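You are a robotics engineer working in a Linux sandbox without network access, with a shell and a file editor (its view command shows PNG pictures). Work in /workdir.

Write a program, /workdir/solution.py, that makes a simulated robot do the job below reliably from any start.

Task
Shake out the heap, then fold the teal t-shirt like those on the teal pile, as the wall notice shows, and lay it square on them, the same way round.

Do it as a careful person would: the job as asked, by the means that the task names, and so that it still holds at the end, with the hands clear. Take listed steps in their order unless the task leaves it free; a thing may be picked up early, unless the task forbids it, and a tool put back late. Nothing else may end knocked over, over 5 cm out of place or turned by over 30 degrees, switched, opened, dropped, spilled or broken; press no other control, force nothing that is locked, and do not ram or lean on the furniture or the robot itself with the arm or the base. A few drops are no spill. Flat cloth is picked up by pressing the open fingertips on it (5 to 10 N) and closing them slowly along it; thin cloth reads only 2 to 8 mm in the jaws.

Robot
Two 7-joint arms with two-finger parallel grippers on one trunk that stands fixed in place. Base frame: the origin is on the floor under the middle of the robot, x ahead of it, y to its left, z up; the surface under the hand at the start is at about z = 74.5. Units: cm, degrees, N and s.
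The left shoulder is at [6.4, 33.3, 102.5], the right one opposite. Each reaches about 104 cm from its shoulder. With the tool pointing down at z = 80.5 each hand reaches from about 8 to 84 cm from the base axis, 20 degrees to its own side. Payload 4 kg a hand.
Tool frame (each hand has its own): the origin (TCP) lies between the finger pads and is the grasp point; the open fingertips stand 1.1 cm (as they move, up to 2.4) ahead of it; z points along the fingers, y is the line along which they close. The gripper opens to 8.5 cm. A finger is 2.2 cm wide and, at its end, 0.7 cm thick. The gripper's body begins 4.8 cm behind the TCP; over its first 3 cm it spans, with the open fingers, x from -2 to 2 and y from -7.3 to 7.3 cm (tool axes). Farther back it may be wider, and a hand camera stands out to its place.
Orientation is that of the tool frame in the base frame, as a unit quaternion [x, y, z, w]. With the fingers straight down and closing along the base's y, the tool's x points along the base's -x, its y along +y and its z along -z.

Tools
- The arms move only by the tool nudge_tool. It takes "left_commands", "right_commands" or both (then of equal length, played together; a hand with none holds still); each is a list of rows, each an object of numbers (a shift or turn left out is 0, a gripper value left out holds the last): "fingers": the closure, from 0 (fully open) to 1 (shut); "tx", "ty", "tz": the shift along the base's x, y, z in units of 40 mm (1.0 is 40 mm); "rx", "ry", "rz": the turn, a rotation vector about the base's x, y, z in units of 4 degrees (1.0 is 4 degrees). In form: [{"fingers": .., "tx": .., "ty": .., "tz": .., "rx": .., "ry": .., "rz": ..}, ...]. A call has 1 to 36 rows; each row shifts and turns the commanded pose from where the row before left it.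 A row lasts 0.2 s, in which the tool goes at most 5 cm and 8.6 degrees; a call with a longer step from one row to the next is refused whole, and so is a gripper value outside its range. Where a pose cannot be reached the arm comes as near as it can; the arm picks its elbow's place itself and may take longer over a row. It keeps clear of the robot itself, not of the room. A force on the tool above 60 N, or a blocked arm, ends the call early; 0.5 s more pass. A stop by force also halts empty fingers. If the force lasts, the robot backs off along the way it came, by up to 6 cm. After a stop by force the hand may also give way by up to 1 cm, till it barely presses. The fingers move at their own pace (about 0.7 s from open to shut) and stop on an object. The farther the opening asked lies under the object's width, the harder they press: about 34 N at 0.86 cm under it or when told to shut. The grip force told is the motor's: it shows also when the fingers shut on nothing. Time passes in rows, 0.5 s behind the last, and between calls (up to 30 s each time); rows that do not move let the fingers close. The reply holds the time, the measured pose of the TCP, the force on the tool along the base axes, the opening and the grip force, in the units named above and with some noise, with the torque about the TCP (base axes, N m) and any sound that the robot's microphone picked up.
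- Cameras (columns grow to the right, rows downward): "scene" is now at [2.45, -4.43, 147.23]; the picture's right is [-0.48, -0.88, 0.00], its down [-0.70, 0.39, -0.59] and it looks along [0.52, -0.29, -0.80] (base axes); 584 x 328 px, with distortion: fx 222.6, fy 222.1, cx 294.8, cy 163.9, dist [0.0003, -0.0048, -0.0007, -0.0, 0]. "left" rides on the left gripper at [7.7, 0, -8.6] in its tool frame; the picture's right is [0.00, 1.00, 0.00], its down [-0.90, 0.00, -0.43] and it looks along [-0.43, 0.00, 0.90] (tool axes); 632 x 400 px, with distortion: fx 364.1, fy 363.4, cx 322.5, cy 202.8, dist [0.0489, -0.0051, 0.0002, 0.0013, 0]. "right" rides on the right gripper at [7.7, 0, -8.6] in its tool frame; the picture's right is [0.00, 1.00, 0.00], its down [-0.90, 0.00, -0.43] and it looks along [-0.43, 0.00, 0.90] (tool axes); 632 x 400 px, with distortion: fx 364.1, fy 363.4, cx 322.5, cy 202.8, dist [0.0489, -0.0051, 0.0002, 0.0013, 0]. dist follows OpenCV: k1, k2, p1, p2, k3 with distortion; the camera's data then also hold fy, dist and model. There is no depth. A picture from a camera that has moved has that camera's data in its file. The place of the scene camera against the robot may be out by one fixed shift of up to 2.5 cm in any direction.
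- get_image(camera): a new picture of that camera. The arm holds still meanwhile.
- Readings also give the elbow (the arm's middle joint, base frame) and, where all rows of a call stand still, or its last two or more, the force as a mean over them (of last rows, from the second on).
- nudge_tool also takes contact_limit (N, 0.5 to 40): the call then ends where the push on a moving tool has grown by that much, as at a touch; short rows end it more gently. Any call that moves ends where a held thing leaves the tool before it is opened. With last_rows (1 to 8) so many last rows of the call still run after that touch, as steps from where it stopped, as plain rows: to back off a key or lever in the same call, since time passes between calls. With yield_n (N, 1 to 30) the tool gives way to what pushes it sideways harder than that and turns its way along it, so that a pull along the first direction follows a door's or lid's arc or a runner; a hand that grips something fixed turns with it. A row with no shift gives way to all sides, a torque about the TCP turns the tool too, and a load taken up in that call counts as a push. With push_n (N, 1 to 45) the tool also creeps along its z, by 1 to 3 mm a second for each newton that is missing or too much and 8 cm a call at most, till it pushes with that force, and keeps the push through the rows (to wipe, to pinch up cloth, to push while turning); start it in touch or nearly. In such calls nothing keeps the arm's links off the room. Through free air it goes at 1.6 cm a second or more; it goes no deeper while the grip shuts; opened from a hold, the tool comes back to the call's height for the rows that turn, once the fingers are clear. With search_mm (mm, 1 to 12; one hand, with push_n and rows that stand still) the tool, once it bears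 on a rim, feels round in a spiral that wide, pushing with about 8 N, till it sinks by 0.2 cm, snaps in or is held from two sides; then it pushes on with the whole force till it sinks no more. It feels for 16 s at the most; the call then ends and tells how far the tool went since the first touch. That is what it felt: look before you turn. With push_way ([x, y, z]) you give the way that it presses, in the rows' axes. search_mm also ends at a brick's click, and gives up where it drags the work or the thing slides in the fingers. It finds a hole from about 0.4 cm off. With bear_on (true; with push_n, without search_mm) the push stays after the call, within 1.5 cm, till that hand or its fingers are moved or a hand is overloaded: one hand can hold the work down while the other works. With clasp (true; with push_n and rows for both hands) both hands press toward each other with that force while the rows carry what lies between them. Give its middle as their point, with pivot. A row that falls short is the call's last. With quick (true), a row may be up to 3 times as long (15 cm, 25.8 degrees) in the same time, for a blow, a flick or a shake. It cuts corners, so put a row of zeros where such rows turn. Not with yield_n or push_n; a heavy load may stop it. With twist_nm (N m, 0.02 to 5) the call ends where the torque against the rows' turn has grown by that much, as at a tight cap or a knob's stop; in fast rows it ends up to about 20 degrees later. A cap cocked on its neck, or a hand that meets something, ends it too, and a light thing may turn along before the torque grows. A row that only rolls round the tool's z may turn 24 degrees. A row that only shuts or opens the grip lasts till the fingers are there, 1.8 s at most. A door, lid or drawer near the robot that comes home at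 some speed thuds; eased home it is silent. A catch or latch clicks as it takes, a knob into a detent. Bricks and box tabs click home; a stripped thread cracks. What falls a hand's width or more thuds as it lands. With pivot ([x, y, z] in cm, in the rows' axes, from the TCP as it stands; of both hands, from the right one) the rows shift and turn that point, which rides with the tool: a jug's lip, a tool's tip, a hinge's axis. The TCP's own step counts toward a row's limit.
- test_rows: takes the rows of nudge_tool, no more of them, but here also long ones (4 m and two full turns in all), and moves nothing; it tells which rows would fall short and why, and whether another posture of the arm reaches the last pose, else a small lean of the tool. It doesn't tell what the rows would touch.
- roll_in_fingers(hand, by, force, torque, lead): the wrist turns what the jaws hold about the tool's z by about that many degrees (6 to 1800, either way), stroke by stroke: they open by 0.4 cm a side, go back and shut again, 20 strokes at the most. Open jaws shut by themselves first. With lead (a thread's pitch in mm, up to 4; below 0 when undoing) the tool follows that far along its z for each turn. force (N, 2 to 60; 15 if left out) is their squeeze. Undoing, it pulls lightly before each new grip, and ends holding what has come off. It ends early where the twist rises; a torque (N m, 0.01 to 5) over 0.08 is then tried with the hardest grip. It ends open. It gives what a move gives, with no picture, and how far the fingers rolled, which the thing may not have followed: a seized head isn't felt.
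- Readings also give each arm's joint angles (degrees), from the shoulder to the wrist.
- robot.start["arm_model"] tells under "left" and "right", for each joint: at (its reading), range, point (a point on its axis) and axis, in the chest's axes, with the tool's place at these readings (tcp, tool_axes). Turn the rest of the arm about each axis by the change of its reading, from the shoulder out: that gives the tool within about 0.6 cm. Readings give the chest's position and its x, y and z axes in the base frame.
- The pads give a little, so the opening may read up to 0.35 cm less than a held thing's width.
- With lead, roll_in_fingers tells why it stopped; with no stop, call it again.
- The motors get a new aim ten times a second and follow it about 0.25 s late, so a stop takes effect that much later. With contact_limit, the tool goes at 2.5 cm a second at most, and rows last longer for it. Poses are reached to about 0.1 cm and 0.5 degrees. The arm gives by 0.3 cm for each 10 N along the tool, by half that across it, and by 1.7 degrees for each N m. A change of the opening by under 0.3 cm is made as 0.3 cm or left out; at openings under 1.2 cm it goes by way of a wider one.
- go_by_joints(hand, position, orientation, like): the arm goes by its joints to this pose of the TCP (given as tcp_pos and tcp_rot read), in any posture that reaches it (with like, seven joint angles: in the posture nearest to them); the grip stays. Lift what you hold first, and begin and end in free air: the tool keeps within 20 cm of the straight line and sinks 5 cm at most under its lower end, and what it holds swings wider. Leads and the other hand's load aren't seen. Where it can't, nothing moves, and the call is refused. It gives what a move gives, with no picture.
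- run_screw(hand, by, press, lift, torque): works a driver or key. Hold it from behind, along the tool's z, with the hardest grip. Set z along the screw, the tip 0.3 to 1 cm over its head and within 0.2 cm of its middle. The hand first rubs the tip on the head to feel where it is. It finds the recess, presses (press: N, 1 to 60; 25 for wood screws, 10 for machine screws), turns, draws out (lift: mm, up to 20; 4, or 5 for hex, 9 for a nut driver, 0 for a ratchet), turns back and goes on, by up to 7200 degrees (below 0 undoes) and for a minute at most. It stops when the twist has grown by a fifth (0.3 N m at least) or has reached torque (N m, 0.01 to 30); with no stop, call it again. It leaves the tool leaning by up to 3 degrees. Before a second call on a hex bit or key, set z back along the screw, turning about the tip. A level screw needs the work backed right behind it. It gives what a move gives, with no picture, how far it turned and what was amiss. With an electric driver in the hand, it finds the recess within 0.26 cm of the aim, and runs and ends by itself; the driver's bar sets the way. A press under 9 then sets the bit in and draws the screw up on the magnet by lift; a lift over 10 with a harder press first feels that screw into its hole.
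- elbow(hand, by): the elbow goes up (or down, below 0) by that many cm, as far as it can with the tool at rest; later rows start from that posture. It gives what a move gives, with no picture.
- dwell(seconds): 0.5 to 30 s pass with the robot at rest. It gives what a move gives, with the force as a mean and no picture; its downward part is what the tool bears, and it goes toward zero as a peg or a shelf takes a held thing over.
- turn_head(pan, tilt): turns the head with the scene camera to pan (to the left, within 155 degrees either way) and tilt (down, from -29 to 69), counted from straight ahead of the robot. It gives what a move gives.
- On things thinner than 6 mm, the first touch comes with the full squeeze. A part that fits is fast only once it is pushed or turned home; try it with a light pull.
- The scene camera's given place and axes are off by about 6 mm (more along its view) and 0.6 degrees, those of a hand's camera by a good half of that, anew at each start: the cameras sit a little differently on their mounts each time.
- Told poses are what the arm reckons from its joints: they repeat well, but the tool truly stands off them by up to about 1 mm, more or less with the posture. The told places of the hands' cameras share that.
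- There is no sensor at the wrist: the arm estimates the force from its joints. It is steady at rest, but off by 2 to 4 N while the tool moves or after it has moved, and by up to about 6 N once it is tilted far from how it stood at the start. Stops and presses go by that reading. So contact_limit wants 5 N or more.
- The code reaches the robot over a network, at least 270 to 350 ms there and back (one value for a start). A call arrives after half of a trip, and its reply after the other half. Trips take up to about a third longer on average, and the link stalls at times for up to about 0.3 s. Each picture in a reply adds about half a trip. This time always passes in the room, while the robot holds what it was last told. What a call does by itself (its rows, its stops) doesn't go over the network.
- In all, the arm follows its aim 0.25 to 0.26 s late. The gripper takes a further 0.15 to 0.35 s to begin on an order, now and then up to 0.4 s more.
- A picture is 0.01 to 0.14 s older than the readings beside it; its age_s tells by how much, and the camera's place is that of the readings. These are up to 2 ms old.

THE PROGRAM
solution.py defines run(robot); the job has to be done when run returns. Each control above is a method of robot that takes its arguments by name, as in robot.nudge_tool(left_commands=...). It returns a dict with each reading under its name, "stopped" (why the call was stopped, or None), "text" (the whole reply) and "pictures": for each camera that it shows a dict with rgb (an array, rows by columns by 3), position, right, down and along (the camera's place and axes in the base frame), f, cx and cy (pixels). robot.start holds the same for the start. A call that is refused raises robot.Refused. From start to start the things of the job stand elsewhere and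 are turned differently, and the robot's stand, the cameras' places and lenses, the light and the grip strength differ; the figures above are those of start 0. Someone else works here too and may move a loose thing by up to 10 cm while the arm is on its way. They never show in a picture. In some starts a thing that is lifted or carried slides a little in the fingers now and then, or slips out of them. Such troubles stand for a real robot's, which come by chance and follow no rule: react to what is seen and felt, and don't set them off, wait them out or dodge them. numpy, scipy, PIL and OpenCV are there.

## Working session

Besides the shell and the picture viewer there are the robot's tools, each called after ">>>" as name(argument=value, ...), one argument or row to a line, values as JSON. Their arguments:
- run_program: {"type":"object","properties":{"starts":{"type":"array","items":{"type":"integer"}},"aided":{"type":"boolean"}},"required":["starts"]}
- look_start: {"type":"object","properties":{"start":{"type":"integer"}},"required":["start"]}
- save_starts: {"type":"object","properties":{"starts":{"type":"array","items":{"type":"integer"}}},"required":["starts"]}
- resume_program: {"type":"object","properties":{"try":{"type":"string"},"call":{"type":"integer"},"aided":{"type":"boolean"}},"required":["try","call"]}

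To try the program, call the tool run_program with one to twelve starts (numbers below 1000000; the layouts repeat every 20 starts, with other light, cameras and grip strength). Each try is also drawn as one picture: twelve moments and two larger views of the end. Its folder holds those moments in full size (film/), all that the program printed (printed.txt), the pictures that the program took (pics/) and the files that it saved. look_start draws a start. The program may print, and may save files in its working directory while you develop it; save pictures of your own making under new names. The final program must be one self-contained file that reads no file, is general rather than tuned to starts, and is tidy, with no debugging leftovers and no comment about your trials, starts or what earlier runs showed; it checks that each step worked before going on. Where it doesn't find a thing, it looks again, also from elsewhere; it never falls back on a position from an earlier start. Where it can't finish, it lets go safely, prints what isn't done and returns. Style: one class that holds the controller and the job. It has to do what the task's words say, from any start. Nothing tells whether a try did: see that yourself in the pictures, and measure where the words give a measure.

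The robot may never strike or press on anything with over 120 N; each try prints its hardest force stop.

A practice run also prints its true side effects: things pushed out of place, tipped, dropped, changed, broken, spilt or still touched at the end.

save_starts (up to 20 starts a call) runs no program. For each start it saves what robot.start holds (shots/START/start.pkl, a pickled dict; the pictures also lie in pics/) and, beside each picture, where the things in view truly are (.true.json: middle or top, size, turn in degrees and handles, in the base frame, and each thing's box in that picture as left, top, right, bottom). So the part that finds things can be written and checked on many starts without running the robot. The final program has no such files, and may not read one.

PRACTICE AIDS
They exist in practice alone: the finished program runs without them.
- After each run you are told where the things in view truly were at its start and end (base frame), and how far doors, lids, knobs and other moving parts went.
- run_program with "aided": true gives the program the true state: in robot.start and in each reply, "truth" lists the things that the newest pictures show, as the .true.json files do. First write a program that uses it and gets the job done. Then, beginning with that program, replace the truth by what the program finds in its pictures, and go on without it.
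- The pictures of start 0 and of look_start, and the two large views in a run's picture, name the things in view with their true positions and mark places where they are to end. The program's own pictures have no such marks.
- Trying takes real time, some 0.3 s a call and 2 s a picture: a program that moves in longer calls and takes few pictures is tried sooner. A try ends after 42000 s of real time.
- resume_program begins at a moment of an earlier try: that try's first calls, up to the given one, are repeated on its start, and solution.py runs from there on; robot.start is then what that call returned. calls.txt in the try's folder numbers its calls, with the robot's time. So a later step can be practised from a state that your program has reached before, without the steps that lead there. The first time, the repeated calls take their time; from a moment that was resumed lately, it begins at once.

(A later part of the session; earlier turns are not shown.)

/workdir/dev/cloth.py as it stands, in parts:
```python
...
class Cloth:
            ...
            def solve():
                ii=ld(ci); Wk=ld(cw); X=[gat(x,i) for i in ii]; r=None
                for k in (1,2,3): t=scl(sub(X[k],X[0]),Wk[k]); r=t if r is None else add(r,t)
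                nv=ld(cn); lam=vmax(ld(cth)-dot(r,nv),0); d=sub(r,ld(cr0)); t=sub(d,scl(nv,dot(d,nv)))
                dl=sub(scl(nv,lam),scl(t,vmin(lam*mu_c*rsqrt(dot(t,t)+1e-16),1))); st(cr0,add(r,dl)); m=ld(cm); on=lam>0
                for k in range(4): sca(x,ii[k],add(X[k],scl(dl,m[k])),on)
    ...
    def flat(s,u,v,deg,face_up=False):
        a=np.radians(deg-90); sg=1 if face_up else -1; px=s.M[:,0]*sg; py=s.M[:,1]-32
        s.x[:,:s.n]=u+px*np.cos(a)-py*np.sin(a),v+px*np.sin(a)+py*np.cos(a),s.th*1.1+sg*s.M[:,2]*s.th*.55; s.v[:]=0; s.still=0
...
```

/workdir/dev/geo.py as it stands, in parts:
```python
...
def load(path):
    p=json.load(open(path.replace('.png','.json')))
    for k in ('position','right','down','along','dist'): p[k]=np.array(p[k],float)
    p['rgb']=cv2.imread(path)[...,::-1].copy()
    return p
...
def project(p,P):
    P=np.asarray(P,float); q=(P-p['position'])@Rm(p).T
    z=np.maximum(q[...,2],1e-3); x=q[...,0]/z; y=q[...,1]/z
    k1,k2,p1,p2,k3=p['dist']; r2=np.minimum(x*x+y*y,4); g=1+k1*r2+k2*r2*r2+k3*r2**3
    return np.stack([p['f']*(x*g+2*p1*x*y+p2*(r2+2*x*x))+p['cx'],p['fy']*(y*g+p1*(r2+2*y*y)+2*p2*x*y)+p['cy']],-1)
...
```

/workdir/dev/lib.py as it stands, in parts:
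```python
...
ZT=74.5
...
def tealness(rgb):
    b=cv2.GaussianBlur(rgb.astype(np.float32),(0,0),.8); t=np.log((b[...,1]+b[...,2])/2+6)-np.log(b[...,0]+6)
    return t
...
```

View /workdir/dev/o.png

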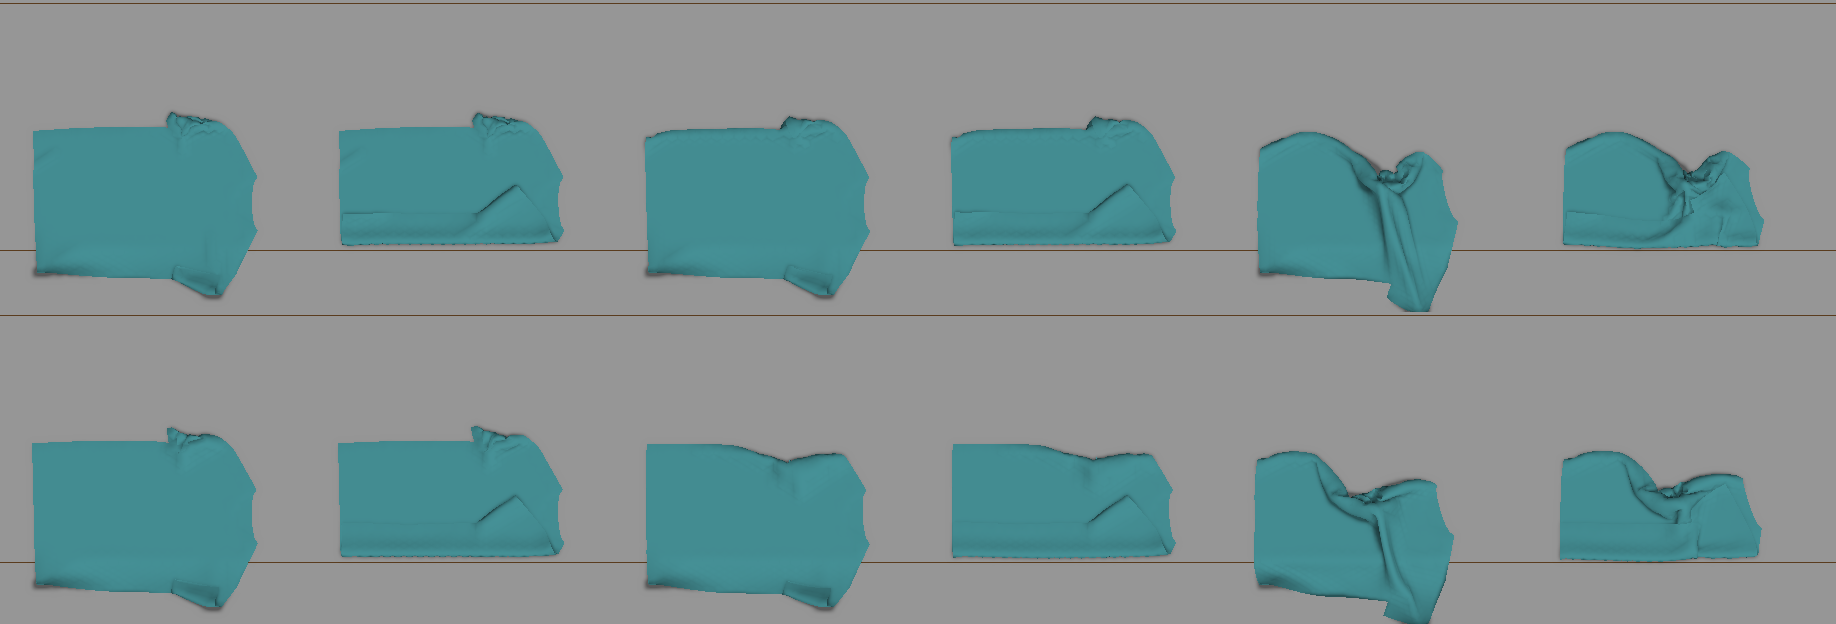

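```bash
cd /workdir/dev; cat > per.py <<'EOF'
from ix import *
PX=4.; BOX=(-66,100,36,121)
GV,GU=np.meshgrid(np.arange(BOX[2],BOX[3],1/PX),np.arange(BOX[0],BOX[1],1/PX),indexing='ij')
HEM,PIT,CUFF,TIP,MID,SHO,NECK=(22.4,0),(22.6,40),(26.2,37.3),(35.4,48),(28.6,55),(20.5,60.6),(7.8,67)
def along(poly,step=1.):
    P=np.array(poly,float); s=np.r_[0,np.cumsum(np.linalg.norm(np.diff(P,axis=0),axis=1))]; t=np.arange(step/2,s[-1],step)
    return np.stack([np.interp(t,s,P[:,k]) for k in (0,1)],1)
def place(pose,pts):
    pose=np.asarray(pose,float); pts=np.asarray(pts,float); a=np.radians(pose[...,2:3]); c,s=np.cos(a),np.sin(a)
    o=np.stack([pose[...,0:1]+c*pts[...,0]-s*pts[...,1],pose[...,1:2]+s*pts[...,0]+c*pts[...,1]],-1)
    return o[...,0,:] if pts.ndim==1 else o
class View:
    def __init__(s,p,z=ZT+.4,cam='right',gap=8.5):
        s.p=p; uv=project(p,GU[...,None]*U+GV[...,None]*V+z*Z).astype(np.float32); rm=lambda im:cv2.remap(im,uv[...,0],uv[...,1],cv2.INTER_LINEAR)
        s.rgb=rm(p['rgb']); t=tealness(p['rgb']); ok=np.ones(t.shape,np.float32)
        if cam!='scene':
            for sg in (-1,1):
                P=np.array([[x,sg*(gap/2+y),zz] for x in(-1.3,1.3) for y,zz in((-.15,2.5-1.3*(gap/8.5)**2.6),(1.2,2.5-1.3*(gap/8.5)**2.6),(-.15,-3),(2.2,-1.5),(4.5,-5))])-[7.7,0,-8.6]
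                q=P@np.array([[0,1,0],[-.9,0,-.43],[-.43,0,.9]]).T; cv2.fillConvexPoly(ok,cv2.convexHull((q[:,:2]/q[:,2:]*p['f']+[p['cx'],p['cy']]).astype(np.int32)),0)
            ok=cv2.erode(ok,np.ones((9,9))); ok[:3]=0
        s.seen=rm(ok)>.99; s.t=rm(t); s.base=np.percentile(s.t[s.seen&(GV>50)],15)
        m=ndi.binary_opening((s.t>s.base+.3)&s.seen,iterations=1); s.teal=m
        idx=ndi.distance_transform_edt(~s.seen,return_distances=False,return_indices=True); s.all=ndi.binary_fill_holes(m[tuple(idx)]&(ndi.distance_transform_edt(~s.seen)<6*PX)|m)
    def pick(s,near):
        lab,n=ndi.label(s.all); big=np.isin(lab,np.nonzero(np.bincount(lab.ravel())>40*PX*PX)[0][1:]); k=np.argmin(np.where(big,np.hypot(GU-near[0],GV-near[1]),1e9)); s.mask=lab==lab.flat[k]
        s.sdf=ndi.gaussian_filter((ndi.distance_transform_edt(~s.mask)-ndi.distance_transform_edt(s.mask)+np.where(s.mask,.5,-.5))/PX,1); s.g=np.gradient(s.sdf,1/PX)[::-1]
        c=max(cv2.findContours(s.mask.astype(np.uint8),cv2.RETR_EXTERNAL,cv2.CHAIN_APPROX_NONE)[0],key=len)[:,0]/PX+[BOX[0],BOX[2]]; s.rim=along(np.r_[c,c[:1]],.5); s.pts=np.c_[GU[s.mask&s.seen],GV[s.mask&s.seen]]; return s
    def at(s,f,P): return ndi.map_coordinates(f,[(P[...,1]-BOX[2])*PX,(P[...,0]-BOX[0])*PX],order=1,mode='nearest')
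    def fit(s,pts,guesses,tol=.8):
        Q=np.atleast_2d(np.array(guesses,float)); seen=s.seen.astype(np.float32)
        for sc in (4,3,2,2,1.5,1,1,tol,tol,tol):
            P=place(Q,pts); r=s.at(s.sdf,P); gx,gy=s.at(s.g[0],P),s.at(s.g[1],P); d=P-Q[:,None,:2]; k=s.at(seen,P)>.9
            J=np.stack([gx,gy,np.radians(gy*d[...,0]-gx*d[...,1])],-1); w=k/(1+(r/sc)**2)**2
            Q=Q-np.linalg.solve(np.einsum('gp,gpi,gpj->gij',w,J,J)+np.diag([.2,.2,.02]),np.einsum('gp,gpi,gp->gi',w,J,r)[...,None])[...,0]
        P=place(Q,pts); r=s.at(s.sdf,P); k=s.at(seen,P)>.9; score=(k*np.exp(-(r/tol)**2/2)).sum(1)/np.maximum(k.sum(1),.7*len(pts)); b=np.argmax(score)
        return Q[b],score[b]
    def sleeve(s,side):
        m=np.array([side,1]); pts=along([CUFF,TIP,MID,SHO,NECK])*m; a,b=np.array(TIP)*m,np.array(SHO)*m; G=[]
        for i in range(0,len(s.rim),4):
            d=s.rim[(i+side*39)%len(s.rim)]-s.rim[i]; ang=np.degrees(np.arctan2(d[1],d[0])-np.arctan2(*(b-a)[::-1])); G.append([*(s.rim[i]-place([0,0,ang],a)),ang])
        return s.fit(pts,G,.6)
    def draw(s,*polys,box=(-66,60),sc=1.25):
        im=np.clip(s.rgb[...,::-1]*1.2*np.where(s.seen,1,.5)[...,None],0,255).astype(np.uint8); im=cv2.resize(im,None,fx=sc,fy=sc); f=lambda P:(((np.asarray(P)-[BOX[0],BOX[2]])*PX+.5)*sc).astype(np.int32)
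        cv2.polylines(im,[f(s.rim)],True,(0,0,255),1)
        for P in polys:
            for q in f(P).reshape(-1,2): cv2.circle(im,tuple(map(int,q)),1,(0,255,255),-1)
        return im[::-1,int((box[0]-BOX[0])*PX*sc):int((box[1]-BOX[0])*PX*sc)]
if __name__=='__main__':
    ims=[]
    for f,near in (('010_start0/pics/033_right',(0,85)),('012_start0/pics/045_right',(0,85)),('013_start0/pics/056_right',(0,85)),('010_start0/pics/034_scene',(0,85))):
        t=time.time(); v=View(load(f'/workdir/runs/{f}.png'),cam=f.split('_')[-1]).pick(near); o=[]
        for side in (1,-1):
            q,sc=v.sleeve(side); print(f,side,q,round(sc,2),round(v.base,2),round(time.time()-t,2)); o.append(place(q,along([CUFF,TIP,MID,SHO,NECK])*[side,1]))
        ims.append(v.draw(*o))
    cv2.imwrite('o.png',np.vstack([np.hstack(ims[:2]),np.hstack(ims[2:])]))
EOF
python3 per.py
```

```text
010_start0/pics/033_right 1 [  82.    71.8 -264.2] 0.7 0.02 0.17
010_start0/pics/033_right -1 [68.2 47.4 25.2] 0.7 0.02 0.2
012_start0/pics/045_right 1 [-92.5  80.  -69.5] 0.73 0.02 0.15
012_start0/pics/045_right -1 [ -88.1  115.6 -124.9] 0.86 0.02 0.18
013_start0/pics/056_right 1 [ -42.4  163.1 -137.9] 0.57 0.02 0.15
013_start0/pics/056_right -1 [ -15.7  166.5 -207.2] 0.63 0.02 0.18
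010_start0/pics/034_scene 1 [  81.9   78.5 -261.9] 0.62 0.01 0.14
010_start0/pics/034_scene -1 [69.6 53.2 30.1] 0.7 0.01 0.16
```

View /workdir/dev/o.png

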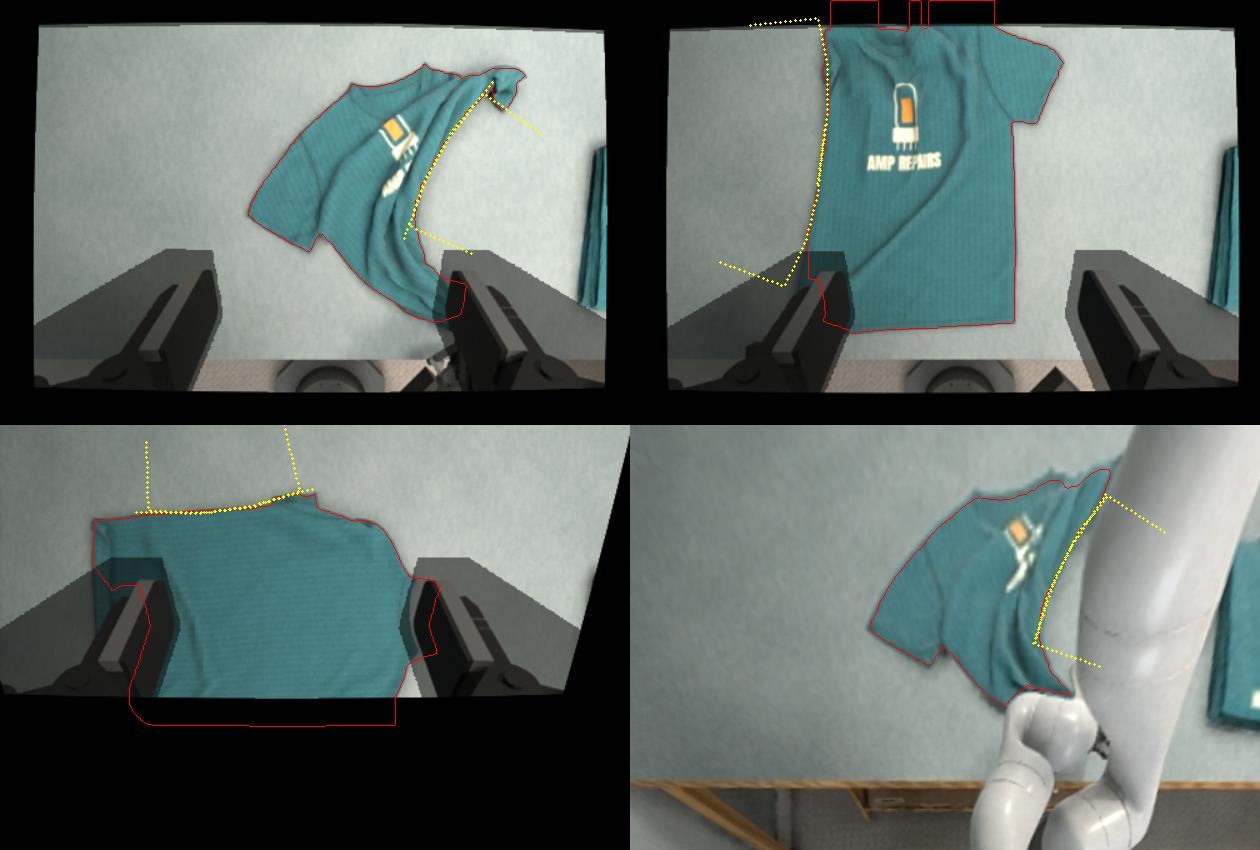

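```bash
cd /workdir && ls -la . dev runs && cat solution.py
```

```text
.:
total 36
drwxr-xr-x  7 agent agent 4096 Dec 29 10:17 .
drwxr-xr-x 22 root  root  4096 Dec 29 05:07 ..
drwxr-xr-x  3 agent agent 4096 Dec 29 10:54 dev
drwxr-xr-x  2 agent agent 4096 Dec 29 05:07 pics
drwxr-xr-x 25 agent agent 4096 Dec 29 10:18 runs
drwxr-xr-x 22 agent agent 4096 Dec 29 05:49 shots
-rw-r--r--  1 agent agent  804 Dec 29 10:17 solution.py
drwxr-xr-x  3 agent agent 4096 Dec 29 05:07 start0

dev:
total 3060
drwxr-xr-x 3 agent agent    4096 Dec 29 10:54 .
drwxr-xr-x 7 agent agent    4096 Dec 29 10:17 ..
drwxr-xr-x 2 agent agent    4096 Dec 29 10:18 __pycache__
-rw-r--r-- 1 agent agent   25282 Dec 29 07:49 a.pkl
-rw-r--r-- 1 agent agent  115200 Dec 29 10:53 a.png
-rw-r--r-- 1 agent agent   95648 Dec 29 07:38 a123.png
-rw-r--r-- 1 agent agent   87930 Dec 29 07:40 a456.png
-rw-r--r-- 1 agent agent   25450 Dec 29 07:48 af.pkl
-rw-r--r-- 1 agent agent   25282 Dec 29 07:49 b.pkl
-rw-r--r-- 1 agent agent  105311 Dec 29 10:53 b.png
-rw-r--r-- 1 agent agent   91082 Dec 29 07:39 b123.png
-rw-r--r-- 1 agent agent   91742 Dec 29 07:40 b456.png
-rw-r--r-- 1 agent agent      16 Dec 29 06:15 batch.t0
-rw-r--r-- 1 agent agent   25450 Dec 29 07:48 bf.pkl
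-rw-r--r-- 1 agent agent   16266 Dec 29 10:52 cloth.py
-rw-r--r-- 1 agent agent     868 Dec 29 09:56 dry.py
-rw-r--r-- 1 agent agent    2076 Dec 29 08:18 exp006.py
-rw-r--r-- 1 agent agent    1246 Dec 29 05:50 geo.py
-rw-r--r-- 1 agent agent    6349 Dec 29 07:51 hands.py
-rw-r--r-- 1 agent agent    7636 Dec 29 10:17 ix.py
-rw-r--r-- 1 agent agent    6735 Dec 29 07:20 jit.py
-rw-r--r-- 1 agent agent    2442 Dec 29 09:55 kin.py
-rw-r--r-- 1 agent agent    7409 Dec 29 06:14 lib.py
-rw-r--r-- 1 agent agent    2656 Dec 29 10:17 mock.py
-rw-r--r-- 1 agent agent     791 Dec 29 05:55 mont.py
-rw-r--r-- 1 agent agent 1058954 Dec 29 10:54 o.png
-rw-r--r-- 1 agent agent 1193247 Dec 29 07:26 o2.png
-rw-r--r-- 1 agent agent    4709 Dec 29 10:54 per.py
-rw-r--r-- 1 agent agent    3788 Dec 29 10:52 render.py
-rw-r--r-- 1 agent agent    1000 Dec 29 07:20 t1.py
-rw-r--r-- 1 agent agent    1217 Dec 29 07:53 t10.py
-rw-r--r-- 1 agent agent    1105 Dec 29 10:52 t11.py
-rw-r--r-- 1 agent agent     947 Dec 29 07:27 t2.py
-rw-r--r-- 1 agent agent     587 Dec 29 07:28 t3.py
-rw-r--r-- 1 agent agent    1053 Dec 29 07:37 t4.py
-rw-r--r-- 1 agent agent    2066 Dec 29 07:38 t5.py
-rw-r--r-- 1 agent agent    1848 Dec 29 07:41 t6.py
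-rw-r--r-- 1 agent agent     842 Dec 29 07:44 t7.py
-rw-r--r-- 1 agent agent    1969 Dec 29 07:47 t8.py
-rw-r--r-- 1 agent agent    1648 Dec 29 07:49 t9.py
-rw-r--r-- 1 agent agent    1979 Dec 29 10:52 tl.py
-rw-r--r-- 1 agent agent    1749 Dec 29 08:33 tv.py
-rwxr-xr-x 1 agent agent     201 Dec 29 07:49 two.sh

runs:
total 100
drwxr-xr-x 25 agent agent 4096 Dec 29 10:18 .
drwxr-xr-x  7 agent agent 4096 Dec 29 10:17 ..
drwxr-xr-x  3 agent agent 4096 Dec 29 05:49 002_start1
drwxr-xr-x  4 agent agent 4096 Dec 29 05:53 003_start0
drwxr-xr-x  4 agent agent 4096 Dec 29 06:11 004_start0
drwxr-xr-x  4 agent agent 4096 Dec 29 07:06 005_start0
drwxr-xr-x  4 agent agent 4096 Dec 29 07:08 005_start1
drwxr-xr-x  4 agent agent 4096 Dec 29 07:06 005_start10
drwxr-xr-x  4 agent agent 4096 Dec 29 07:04 005_start11
drwxr-xr-x  4 agent agent 4096 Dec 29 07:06 005_start2
drwxr-xr-x  4 agent agent 4096 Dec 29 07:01 005_start3
drwxr-xr-x  4 agent agent 4096 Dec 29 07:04 005_start4
drwxr-xr-x  4 agent agent 4096 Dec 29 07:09 005_start5
drwxr-xr-x  4 agent agent 4096 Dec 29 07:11 005_start6
drwxr-xr-x  4 agent agent 4096 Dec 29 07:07 005_start7
drwxr-xr-x  4 agent agent 4096 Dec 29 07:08 005_start8
drwxr-xr-x  4 agent agent 4096 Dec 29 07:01 005_start9
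drwxr-xr-x  4 agent agent 4096 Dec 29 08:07 006_start0
drwxr-xr-x  3 agent agent 4096 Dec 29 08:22 007_start0
drwxr-xr-x  3 agent agent 4096 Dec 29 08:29 008_start0
drwxr-xr-x  4 agent agent 4096 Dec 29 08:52 009_start0
drwxr-xr-x  4 agent agent 4096 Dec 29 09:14 010_start0
drwxr-xr-x  4 agent agent 4096 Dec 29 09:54 011_start0
drwxr-xr-x  4 agent agent 4096 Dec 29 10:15 012_start0
drwxr-xr-x  4 agent agent 4096 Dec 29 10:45 013_start0
import sys; sys.path.insert(0,'/workdir/dev')
from ix import *
def job(c):
    S=stance(R,(9.6,57.6),135,4.5); c.log(S)
    c.go(right=[up(S,8),up(S,2)],gap={R:4.5}).go(right=up(S,-.2),step=1.5).play('down')
    c.shut([R],5).go(right=up(S,4)).play('pinch'); c.pic(R)
    if c.gap(R)<.15: return
    c.go(left=[[-16,55,108,0,40,0],[5,56,135,0,70,0],[21,57,145,0,90,0]],right=[[15,76,108,15,30,20],[25,92,135,42,70,0],[22,98.5,145,45,95,0]]).hold(2).play('lift'); c.pic('scene')
    c.go(left=[[17,57,138,0,80],[-35,57,86,0,20],[-44,57,79,0,20]],right=[[17,98.5,138,42,88],[-35,98.5,86,5,40],[-44,98.5,79,0,40]]).play('lay')
    c.fingers({L:4,R:4}).go(left=[[-45,54,86],[-48,40,98]],right=[[-42,96,88],[-35,90,102]]).look(-8,80,138).play('look'); c.pic(R); c.pic('scene')
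def run(robot): main(robot,job)
```

```bash
cd /workdir/dev && cat ix.py && cat per.py && cat dry.py
```

```text
"""interactive harness; pose = [u,v,z,daz,tilt,roll] (daz: lean azimuth less the radial one)"""
import sys,time,os
sys.path.insert(0,'/workdir/dev')
from kin import *
from geo import *
from scipy import ndimage as ndi
np.set_printoptions(precision=1,suppress=True,linewidth=170)
L,R='left','right'; ZT=74.5
SH={L:np.array([-28.1,-19,102.5]),R:np.array([19.6,27.8,102.5])}
def radial(h,p): return np.degrees(np.arctan2(p[1]-SH[h][1],p[0]-SH[h][0]))
def rot(h,P): return tool(radial(h,P)+P[3],P[4],P[5])
def strain(h,p,az,tilt):
    a,t=np.radians(az),np.radians(tilt); z=np.stack(np.broadcast_arrays(np.sin(t)*np.cos(a),np.sin(t)*np.sin(a),-np.cos(t)),-1)
    w=np.asarray(p[:3])-30.95*z-SH[h]; r=np.hypot(w[...,0],w[...,1]); d=np.hypot(r,w[...,2])
    j4=np.arccos(np.clip((d*d-42.08**2-31.44**2)/(2*42.08*31.44),-1,1)); j2=np.arctan2(r,w[...,2])-np.arctan2(31.44*np.sin(j4),42.08+31.44*np.cos(j4))
    f=j2+j4; fore=np.stack([np.sin(f)*w[...,0]/r,np.sin(f)*w[...,1]/r,np.cos(f)],-1)
    j6=np.degrees(np.arccos(np.clip((fore*z).sum(-1),-1,1))); under=(np.cos(f)*(z[...,0]*w[...,0]+z[...,1]*w[...,1])/r-np.sin(f)*z[...,2])
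    j6=np.where(under<0,-j6,j6)
    return 20*np.maximum(0,d-71.5)+6*np.maximum(0,np.degrees(j4)-141)+3*np.maximum(0,10-j6)+3*np.maximum(0,j6-105)+3*np.maximum(0,12-r)
TS=np.arange(-20,140,.5)
def lean(h,P):
    return TS[np.argmin(np.abs(TS-P[4])+strain(h,P,radial(h,P)+P[3],TS))]
def low(Rm,gap): return (2.4-1.3*(gap/8.5)**2.6)*-Rm[2,2]+1.1*abs(Rm[2,0])+(gap/2+.7)*abs(Rm[2,1])
def stance(h,p,close,gap,w=1.0,zs=0):
    """pose whose level fingertips touch the table at p, closing as nearly as can be along azimuth close"""
    p=np.array([p[0],p[1],ZT+zs+2.3]); rad=radial(h,p)
    if strain(h,p,rad,0.)<3: P=np.r_[p,0,0,-((close-rad)%180-90)]
    else:
        D,Tt=np.meshgrid(np.arange(-60,61,2.),np.arange(0,72,1.)); err=np.abs((close-rad-D)%180-90)
        k=np.argmin(w*err+.7*Tt+strain(h,p+np.array([0,0,0.]),rad+D,Tt)); P=np.r_[p,D.flat[k],Tt.flat[k],0]
    Rm=rot(h,P); P[:2]-=toT(Rm[:,2])[:2]*1.6; P[2]=ZT+zs+low(Rm,gap); return P
class Halt(Exception): pass
class Ix:
    strict=True
    def __init__(s,robot):
        s.r=robot; s.last=robot.start; s.t0=time.time(); s.out=open('log.txt','w'); s.P={}; s.n=0
        for h in (L,R): s.sync(h)
    def log(s,*a): print(*a,file=s.out,flush=True)
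    def sync(s,h):
        p=toT(s.last[h+'_tcp_pos']); M=Rot.from_quat(s.last[h+'_tcp_rot']).as_matrix(); z=toT(M[:,2]); tilt=np.degrees(np.arccos(np.clip(-z[2],-1,1))); daz=(np.degrees(np.arctan2(z[1],z[0]))-radial(h,p)+180)%360-180
        if tilt<2: daz=tilt=0
        if abs(daz)>110: daz=daz%360-180; tilt=-tilt
        M=tool(radial(h,p)+daz,tilt).T@M; s.P[h]=np.r_[p,daz,tilt,np.degrees(np.arctan2(M[1,0],M[0,0]))]
    def state(s,tag=''):
        r=s.last; o=f"[{r['t']:.1f}|{time.time()-s.t0:.0f}] {tag}"
        for h in (L,R): o+=f" {h[0].upper()}{toT(r[h+'_tcp_pos'])} F{toT(r[h+'_ft_force']).round().astype(int)} g{r[h+'_finger_gap']:.2f} q{','.join(str(round(x)) for x in r[h+'_joint angles'])}"
        for l in r['text'].split('\n'):
            if l and not l.startswith(('t:','left_','right_','chest','head pan','stops so far','taken')) and 'allow a turn' not in l: o+='\n   ! '+l[:200]
        s.log(o)
    def trace(s,W,step=4.8,turn=8.):
        """W: hand -> waypoints; returns hand -> list of (pose, fingers)"""
        fine={}
        for h,w in W.items():
            o=[s.P[h]]
            for P in w: o.append(np.r_[P,o[-1][len(P):]])
            o=np.array(o); fine[h]=np.vstack([o[:1]]+[np.linspace(a,b,25)[1:] for a,b in zip(o,o[1:])])
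            for P in fine[h][1:]: P[4]=lean(h,P)
            s.P[h]=np.r_[fine[h][-1]]
        cost=0
        for h,Fh in fine.items():
            Q=Rot.from_matrix([rot(h,P) for P in Fh]); cost=np.maximum(cost,np.maximum(np.linalg.norm(np.diff(Fh[:,:3],axis=0),axis=1)/step,np.degrees((Q[1:]*Q[:-1].inv()).magnitude())/turn))
        c=np.r_[0,np.cumsum(cost+1e-9)]; t=np.linspace(0,c[-1],int(np.ceil(c[-1]))+1)[1:]
        return {h:[np.array([np.interp(x,c,Fh[:,k]) for k in range(6)]) for x in t] for h,Fh in fine.items()}
    def begin(s): s.q={L:[],R:[]}; return s
    def add(s,tr,gap={}):
        n=len(next(iter(tr.values())))
        for h in (L,R):
            g=gap.get(h); s.q[h]+=[(tr[h][i] if h in tr else None,g if np.ndim(g)==0 else g[i]) for i in range(n)]
        return s
    def go(s,left=None,right=None,step=4.8,turn=8.,gap={}):
        W={h:(w if np.ndim(w[0]) else [w]) for h,w in ((L,left),(R,right)) if w is not None}
        return s.add(s.trace(W,step,turn),gap)
    def fingers(s,gap): return s.add({h:[None] for h in gap},gap)
    def hold(s,n=1): return s.add({L:[None]*n})
    def close(s,gap,n=3):
        tr={}
        for h,g in gap.items():
            Rm=rot(h,s.P[h]); tr[h]=[s.P[h]+[0,0,low(Rm,g*(1-k/(n+1)))-low(Rm,g)+.012*k,0,0,0] for k in range(1,n+1)]; s.P[h]=tr[h][-1]
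        return s.add(tr,{h:[g*(1-k/(n+1)) for k in range(1,n+1)] for h,g in gap.items()}).fingers({h:0 for h in gap})
    def shut(s,hands,n=4):
        tr={h:[s.P[h]+[0,0,.05*k,0,0,0] for k in range(1,n+1)] for h in hands}
        for h in hands: s.P[h]=tr[h][-1]
        return s.add(tr,{h:0 for h in hands})
    def play(s,tag='',**kw):
        n=len(s.q[L]); k=-(-n//36); ok=True
        for part in np.array_split(np.arange(n),k):
            a={}
            for h in (L,R):
                q=[s.q[h][i] for i in part]
                if all(P is None and g is None for P,g in q): continue
                p0=np.array(s.last[h+'_tcp_pos']); R0=Rot.from_quat(s.last[h+'_tcp_rot']).as_matrix(); rows=[]
                for P,g in q:
                    row={'tx':0.}
                    if P is not None:
                        p,Rm=T(*P[:3]),rot(h,P); d=(p-p0); w=np.degrees(Rot.from_matrix(Rm@R0.T).as_rotvec()); m=3 if kw.get('quick') else 1
                        d*=min(1,4.98*m/(np.linalg.norm(d)+1e-9)); w*=min(1,8.55*m/(np.linalg.norm(w)+1e-9))
                        row=dict(zip(('tx','ty','tz','rx','ry','rz'),map(float,np.r_[d,w]/4))); p0=p0+d; R0=Rot.from_rotvec(np.radians(w)).as_matrix()@R0
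                    if g is not None: row['fingers']=float(1-g/8.5)
                    rows.append(row)
                a[h+'_commands']=rows
            s.last=s.r.nudge_tool(**a,**kw); s.state(f'{tag}({len(part)})')
            if s.last['stopped'] or 'out of reach' in s.last['text']:
                ok=False; [s.sync(h) for h in (L,R)]
                if s.strict: raise Halt()
                break
        s.begin(); return ok
    def head(s,pan,tilt): s.last=s.r.turn_head(pan=pan,tilt=tilt)
    def wait(s,t): s.last=s.r.dwell(seconds=t); s.state('wait')
    def pic(s,c):
        r=s.r.get_image(camera=c); tr=r.get('truth')
        for t in (tr['things'] if isinstance(tr,dict) else tr or []):
            if 'own_corners' in t and 'folded' not in t['name']: s.truth=toT(t['own_corners']); s.log('   truth',s.truth.round(1).tolist(),'neck',toT(t['neck']),'open',t['lies_open'],'top',t['top_z'])
        return r['pictures'][c]
    def gap(s,h): return s.last[h+'_finger_gap']
    def look(s,u=-10,v=78,z=135,gap=8.5):
        s.go(right=[u,v,z,90-radial(R,[u,v]),25,0],gap={R:gap}); return s
from lib import shirt_pts,tip,tealness,top
def up(P,dz): return np.r_[P[:2],P[2]+dz,P[3:]]
import json
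def main(robot,f):
    c=Ix(robot).begin(); c.state('start '+time.strftime('%H:%M:%S'))
    try: f(c)
    except Halt: c.log('halted')
    finally: json.dump({k:np.asarray(v).tolist() for k,v in c.last.items() if 'joint angles' in k or 'gap' in k},open('end.json','w'))
DRY=bool(os.environ.get('DRY'))
from ix import *
PX=4.; BOX=(-66,100,36,121)
GV,GU=np.meshgrid(np.arange(BOX[2],BOX[3],1/PX),np.arange(BOX[0],BOX[1],1/PX),indexing='ij')
HEM,PIT,CUFF,TIP,MID,SHO,NECK=(22.4,0),(22.6,40),(26.2,37.3),(35.4,48),(28.6,55),(20.5,60.6),(7.8,67)
def along(poly,step=1.):
    P=np.array(poly,float); s=np.r_[0,np.cumsum(np.linalg.norm(np.diff(P,axis=0),axis=1))]; t=np.arange(step/2,s[-1],step)
    return np.stack([np.interp(t,s,P[:,k]) for k in (0,1)],1)
def place(pose,pts):
    pose=np.asarray(pose,float); pts=np.asarray(pts,float); a=np.radians(pose[...,2:3]); c,s=np.cos(a),np.sin(a)
    o=np.stack([pose[...,0:1]+c*pts[...,0]-s*pts[...,1],pose[...,1:2]+s*pts[...,0]+c*pts[...,1]],-1)
    return o[...,0,:] if pts.ndim==1 else o
class View:
    def __init__(s,p,z=ZT+.4,cam='right',gap=8.5):
        s.p=p; uv=project(p,GU[...,None]*U+GV[...,None]*V+z*Z).astype(np.float32); rm=lambda im:cv2.remap(im,uv[...,0],uv[...,1],cv2.INTER_LINEAR)
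        s.rgb=rm(p['rgb']); t=tealness(p['rgb']); ok=np.ones(t.shape,np.float32)
        if cam!='scene':
            for sg in (-1,1):
                P=np.array([[x,sg*(gap/2+y),zz] for x in(-1.3,1.3) for y,zz in((-.15,2.5-1.3*(gap/8.5)**2.6),(1.2,2.5-1.3*(gap/8.5)**2.6),(-.15,-3),(2.2,-1.5),(4.5,-5))])-[7.7,0,-8.6]
                q=P@np.array([[0,1,0],[-.9,0,-.43],[-.43,0,.9]]).T; cv2.fillConvexPoly(ok,cv2.convexHull((q[:,:2]/q[:,2:]*p['f']+[p['cx'],p['cy']]).astype(np.int32)),0)
            ok=cv2.erode(ok,np.ones((9,9))); ok[:3]=0
        s.seen=rm(ok)>.99; s.t=rm(t); s.base=np.percentile(s.t[s.seen&(GV>50)],15)
        m=ndi.binary_opening((s.t>s.base+.3)&s.seen,iterations=1); s.teal=m
        idx=ndi.distance_transform_edt(~s.seen,return_distances=False,return_indices=True); s.all=ndi.binary_fill_holes(m[tuple(idx)]&(ndi.distance_transform_edt(~s.seen)<6*PX)|m)
    def pick(s,near):
        lab,n=ndi.label(s.all); big=np.isin(lab,np.nonzero(np.bincount(lab.ravel())>40*PX*PX)[0][1:]); k=np.argmin(np.where(big,np.hypot(GU-near[0],GV-near[1]),1e9)); s.mask=lab==lab.flat[k]
        s.sdf=ndi.gaussian_filter((ndi.distance_transform_edt(~s.mask)-ndi.distance_transform_edt(s.mask)+np.where(s.mask,.5,-.5))/PX,1); s.g=np.gradient(s.sdf,1/PX)[::-1]
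        c=max(cv2.findContours(s.mask.astype(np.uint8),cv2.RETR_EXTERNAL,cv2.CHAIN_APPROX_NONE)[0],key=len)[:,0]/PX+[BOX[0],BOX[2]]; s.rim=along(np.r_[c,c[:1]],.5); s.pts=np.c_[GU[s.mask&s.seen],GV[s.mask&s.seen]]; return s
    def at(s,f,P): return ndi.map_coordinates(f,[(P[...,1]-BOX[2])*PX,(P[...,0]-BOX[0])*PX],order=1,mode='nearest')
    def fit(s,pts,guesses,tol=.8):
        Q=np.atleast_2d(np.array(guesses,float)); seen=s.seen.astype(np.float32)
        for sc in (4,3,2,2,1.5,1,1,tol,tol,tol):
            P=place(Q,pts); r=s.at(s.sdf,P); gx,gy=s.at(s.g[0],P),s.at(s.g[1],P); d=P-Q[:,None,:2]; k=s.at(seen,P)>.9
            J=np.stack([gx,gy,np.radians(gy*d[...,0]-gx*d[...,1])],-1); w=k/(1+(r/sc)**2)**2
            Q=Q-np.linalg.solve(np.einsum('gp,gpi,gpj->gij',w,J,J)+np.diag([.2,.2,.02]),np.einsum('gp,gpi,gp->gi',w,J,r)[...,None])[...,0]
        P=place(Q,pts); r=s.at(s.sdf,P); k=s.at(seen,P)>.9; score=(k*np.exp(-(r/tol)**2/2)).sum(1)/np.maximum(k.sum(1),.7*len(pts)); b=np.argmax(score)
        return Q[b],score[b]
    def sleeve(s,side):
        m=np.array([side,1]); pts=along([CUFF,TIP,MID,SHO,NECK])*m; a,b=np.array(TIP)*m,np.array(SHO)*m; G=[]
        for i in range(0,len(s.rim),4):
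            d=s.rim[(i+side*39)%len(s.rim)]-s.rim[i]; ang=np.degrees(np.arctan2(d[1],d[0])-np.arctan2(*(b-a)[::-1])); G.append([*(s.rim[i]-place([0,0,ang],a)),ang])
        return s.fit(pts,G,.6)
    def draw(s,*polys,box=(-66,60),sc=1.25):
        im=np.clip(s.rgb[...,::-1]*1.2*np.where(s.seen,1,.5)[...,None],0,255).astype(np.uint8); im=cv2.resize(im,None,fx=sc,fy=sc); f=lambda P:(((np.asarray(P)-[BOX[0],BOX[2]])*PX+.5)*sc).astype(np.int32)
        cv2.polylines(im,[f(s.rim)],True,(0,0,255),1)
        for P in polys:
            for q in f(P).reshape(-1,2): cv2.circle(im,tuple(map(int,q)),1,(0,255,255),-1)
        return im[::-1,int((box[0]-BOX[0])*PX*sc):int((box[1]-BOX[0])*PX*sc)]
if __name__=='__main__':
    ims=[]
    for f,near in (('010_start0/pics/033_right',(0,85)),('012_start0/pics/045_right',(0,85)),('013_start0/pics/056_right',(0,85)),('010_start0/pics/034_scene',(0,85))):
        t=time.time(); v=View(load(f'/workdir/runs/{f}.png'),cam=f.split('_')[-1]).pick(near); o=[]
        for side in (1,-1):
            q,sc=v.sleeve(side); print(f,side,q,round(sc,2),round(v.base,2),round(time.time()-t,2)); o.append(place(q,along([CUFF,TIP,MID,SHO,NECK])*[side,1]))
        ims.append(v.draw(*o))
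    cv2.imwrite('o.png',np.vstack([np.hstack(ims[:2]),np.hstack(ims[2:])]))
"""kinematic dry run of solution.py from the end of a try: dry.py RUN"""
import sys,os,re,importlib.util
sys.path.insert(0,'/workdir/dev')
from mock import *
from ix import *
import json
class M(Mock):
    def rep(s):
        r=Mock.rep(s); print('   q',s.q[L].round().astype(int),s.q[R].round().astype(int),'clear',getattr(s,'clear',0),'j6',np.round(getattr(s,'j6',0)),'dq',round(getattr(s,'dq',0))); return r
m=M(0)
st=json.load(open(sys.argv[1]))
for h in (L,R): m.q[h]=np.array(st[h+'_joint angles'],float); m.gap[h]=st[h+'_finger_gap']
pics=m.start['pictures']; m.start=m.rep(); m.start['pictures']=pics
os.makedirs('/tmp/dry',exist_ok=True); os.chdir('/tmp/dry'); os.environ['DRY']='1'
Ix.log=lambda s,*a:print(*a)
sp=importlib.util.spec_from_file_location('sol','/workdir/solution.py'); x=importlib.util.module_from_spec(sp); sp.loader.exec_module(x); x.run(m)
```

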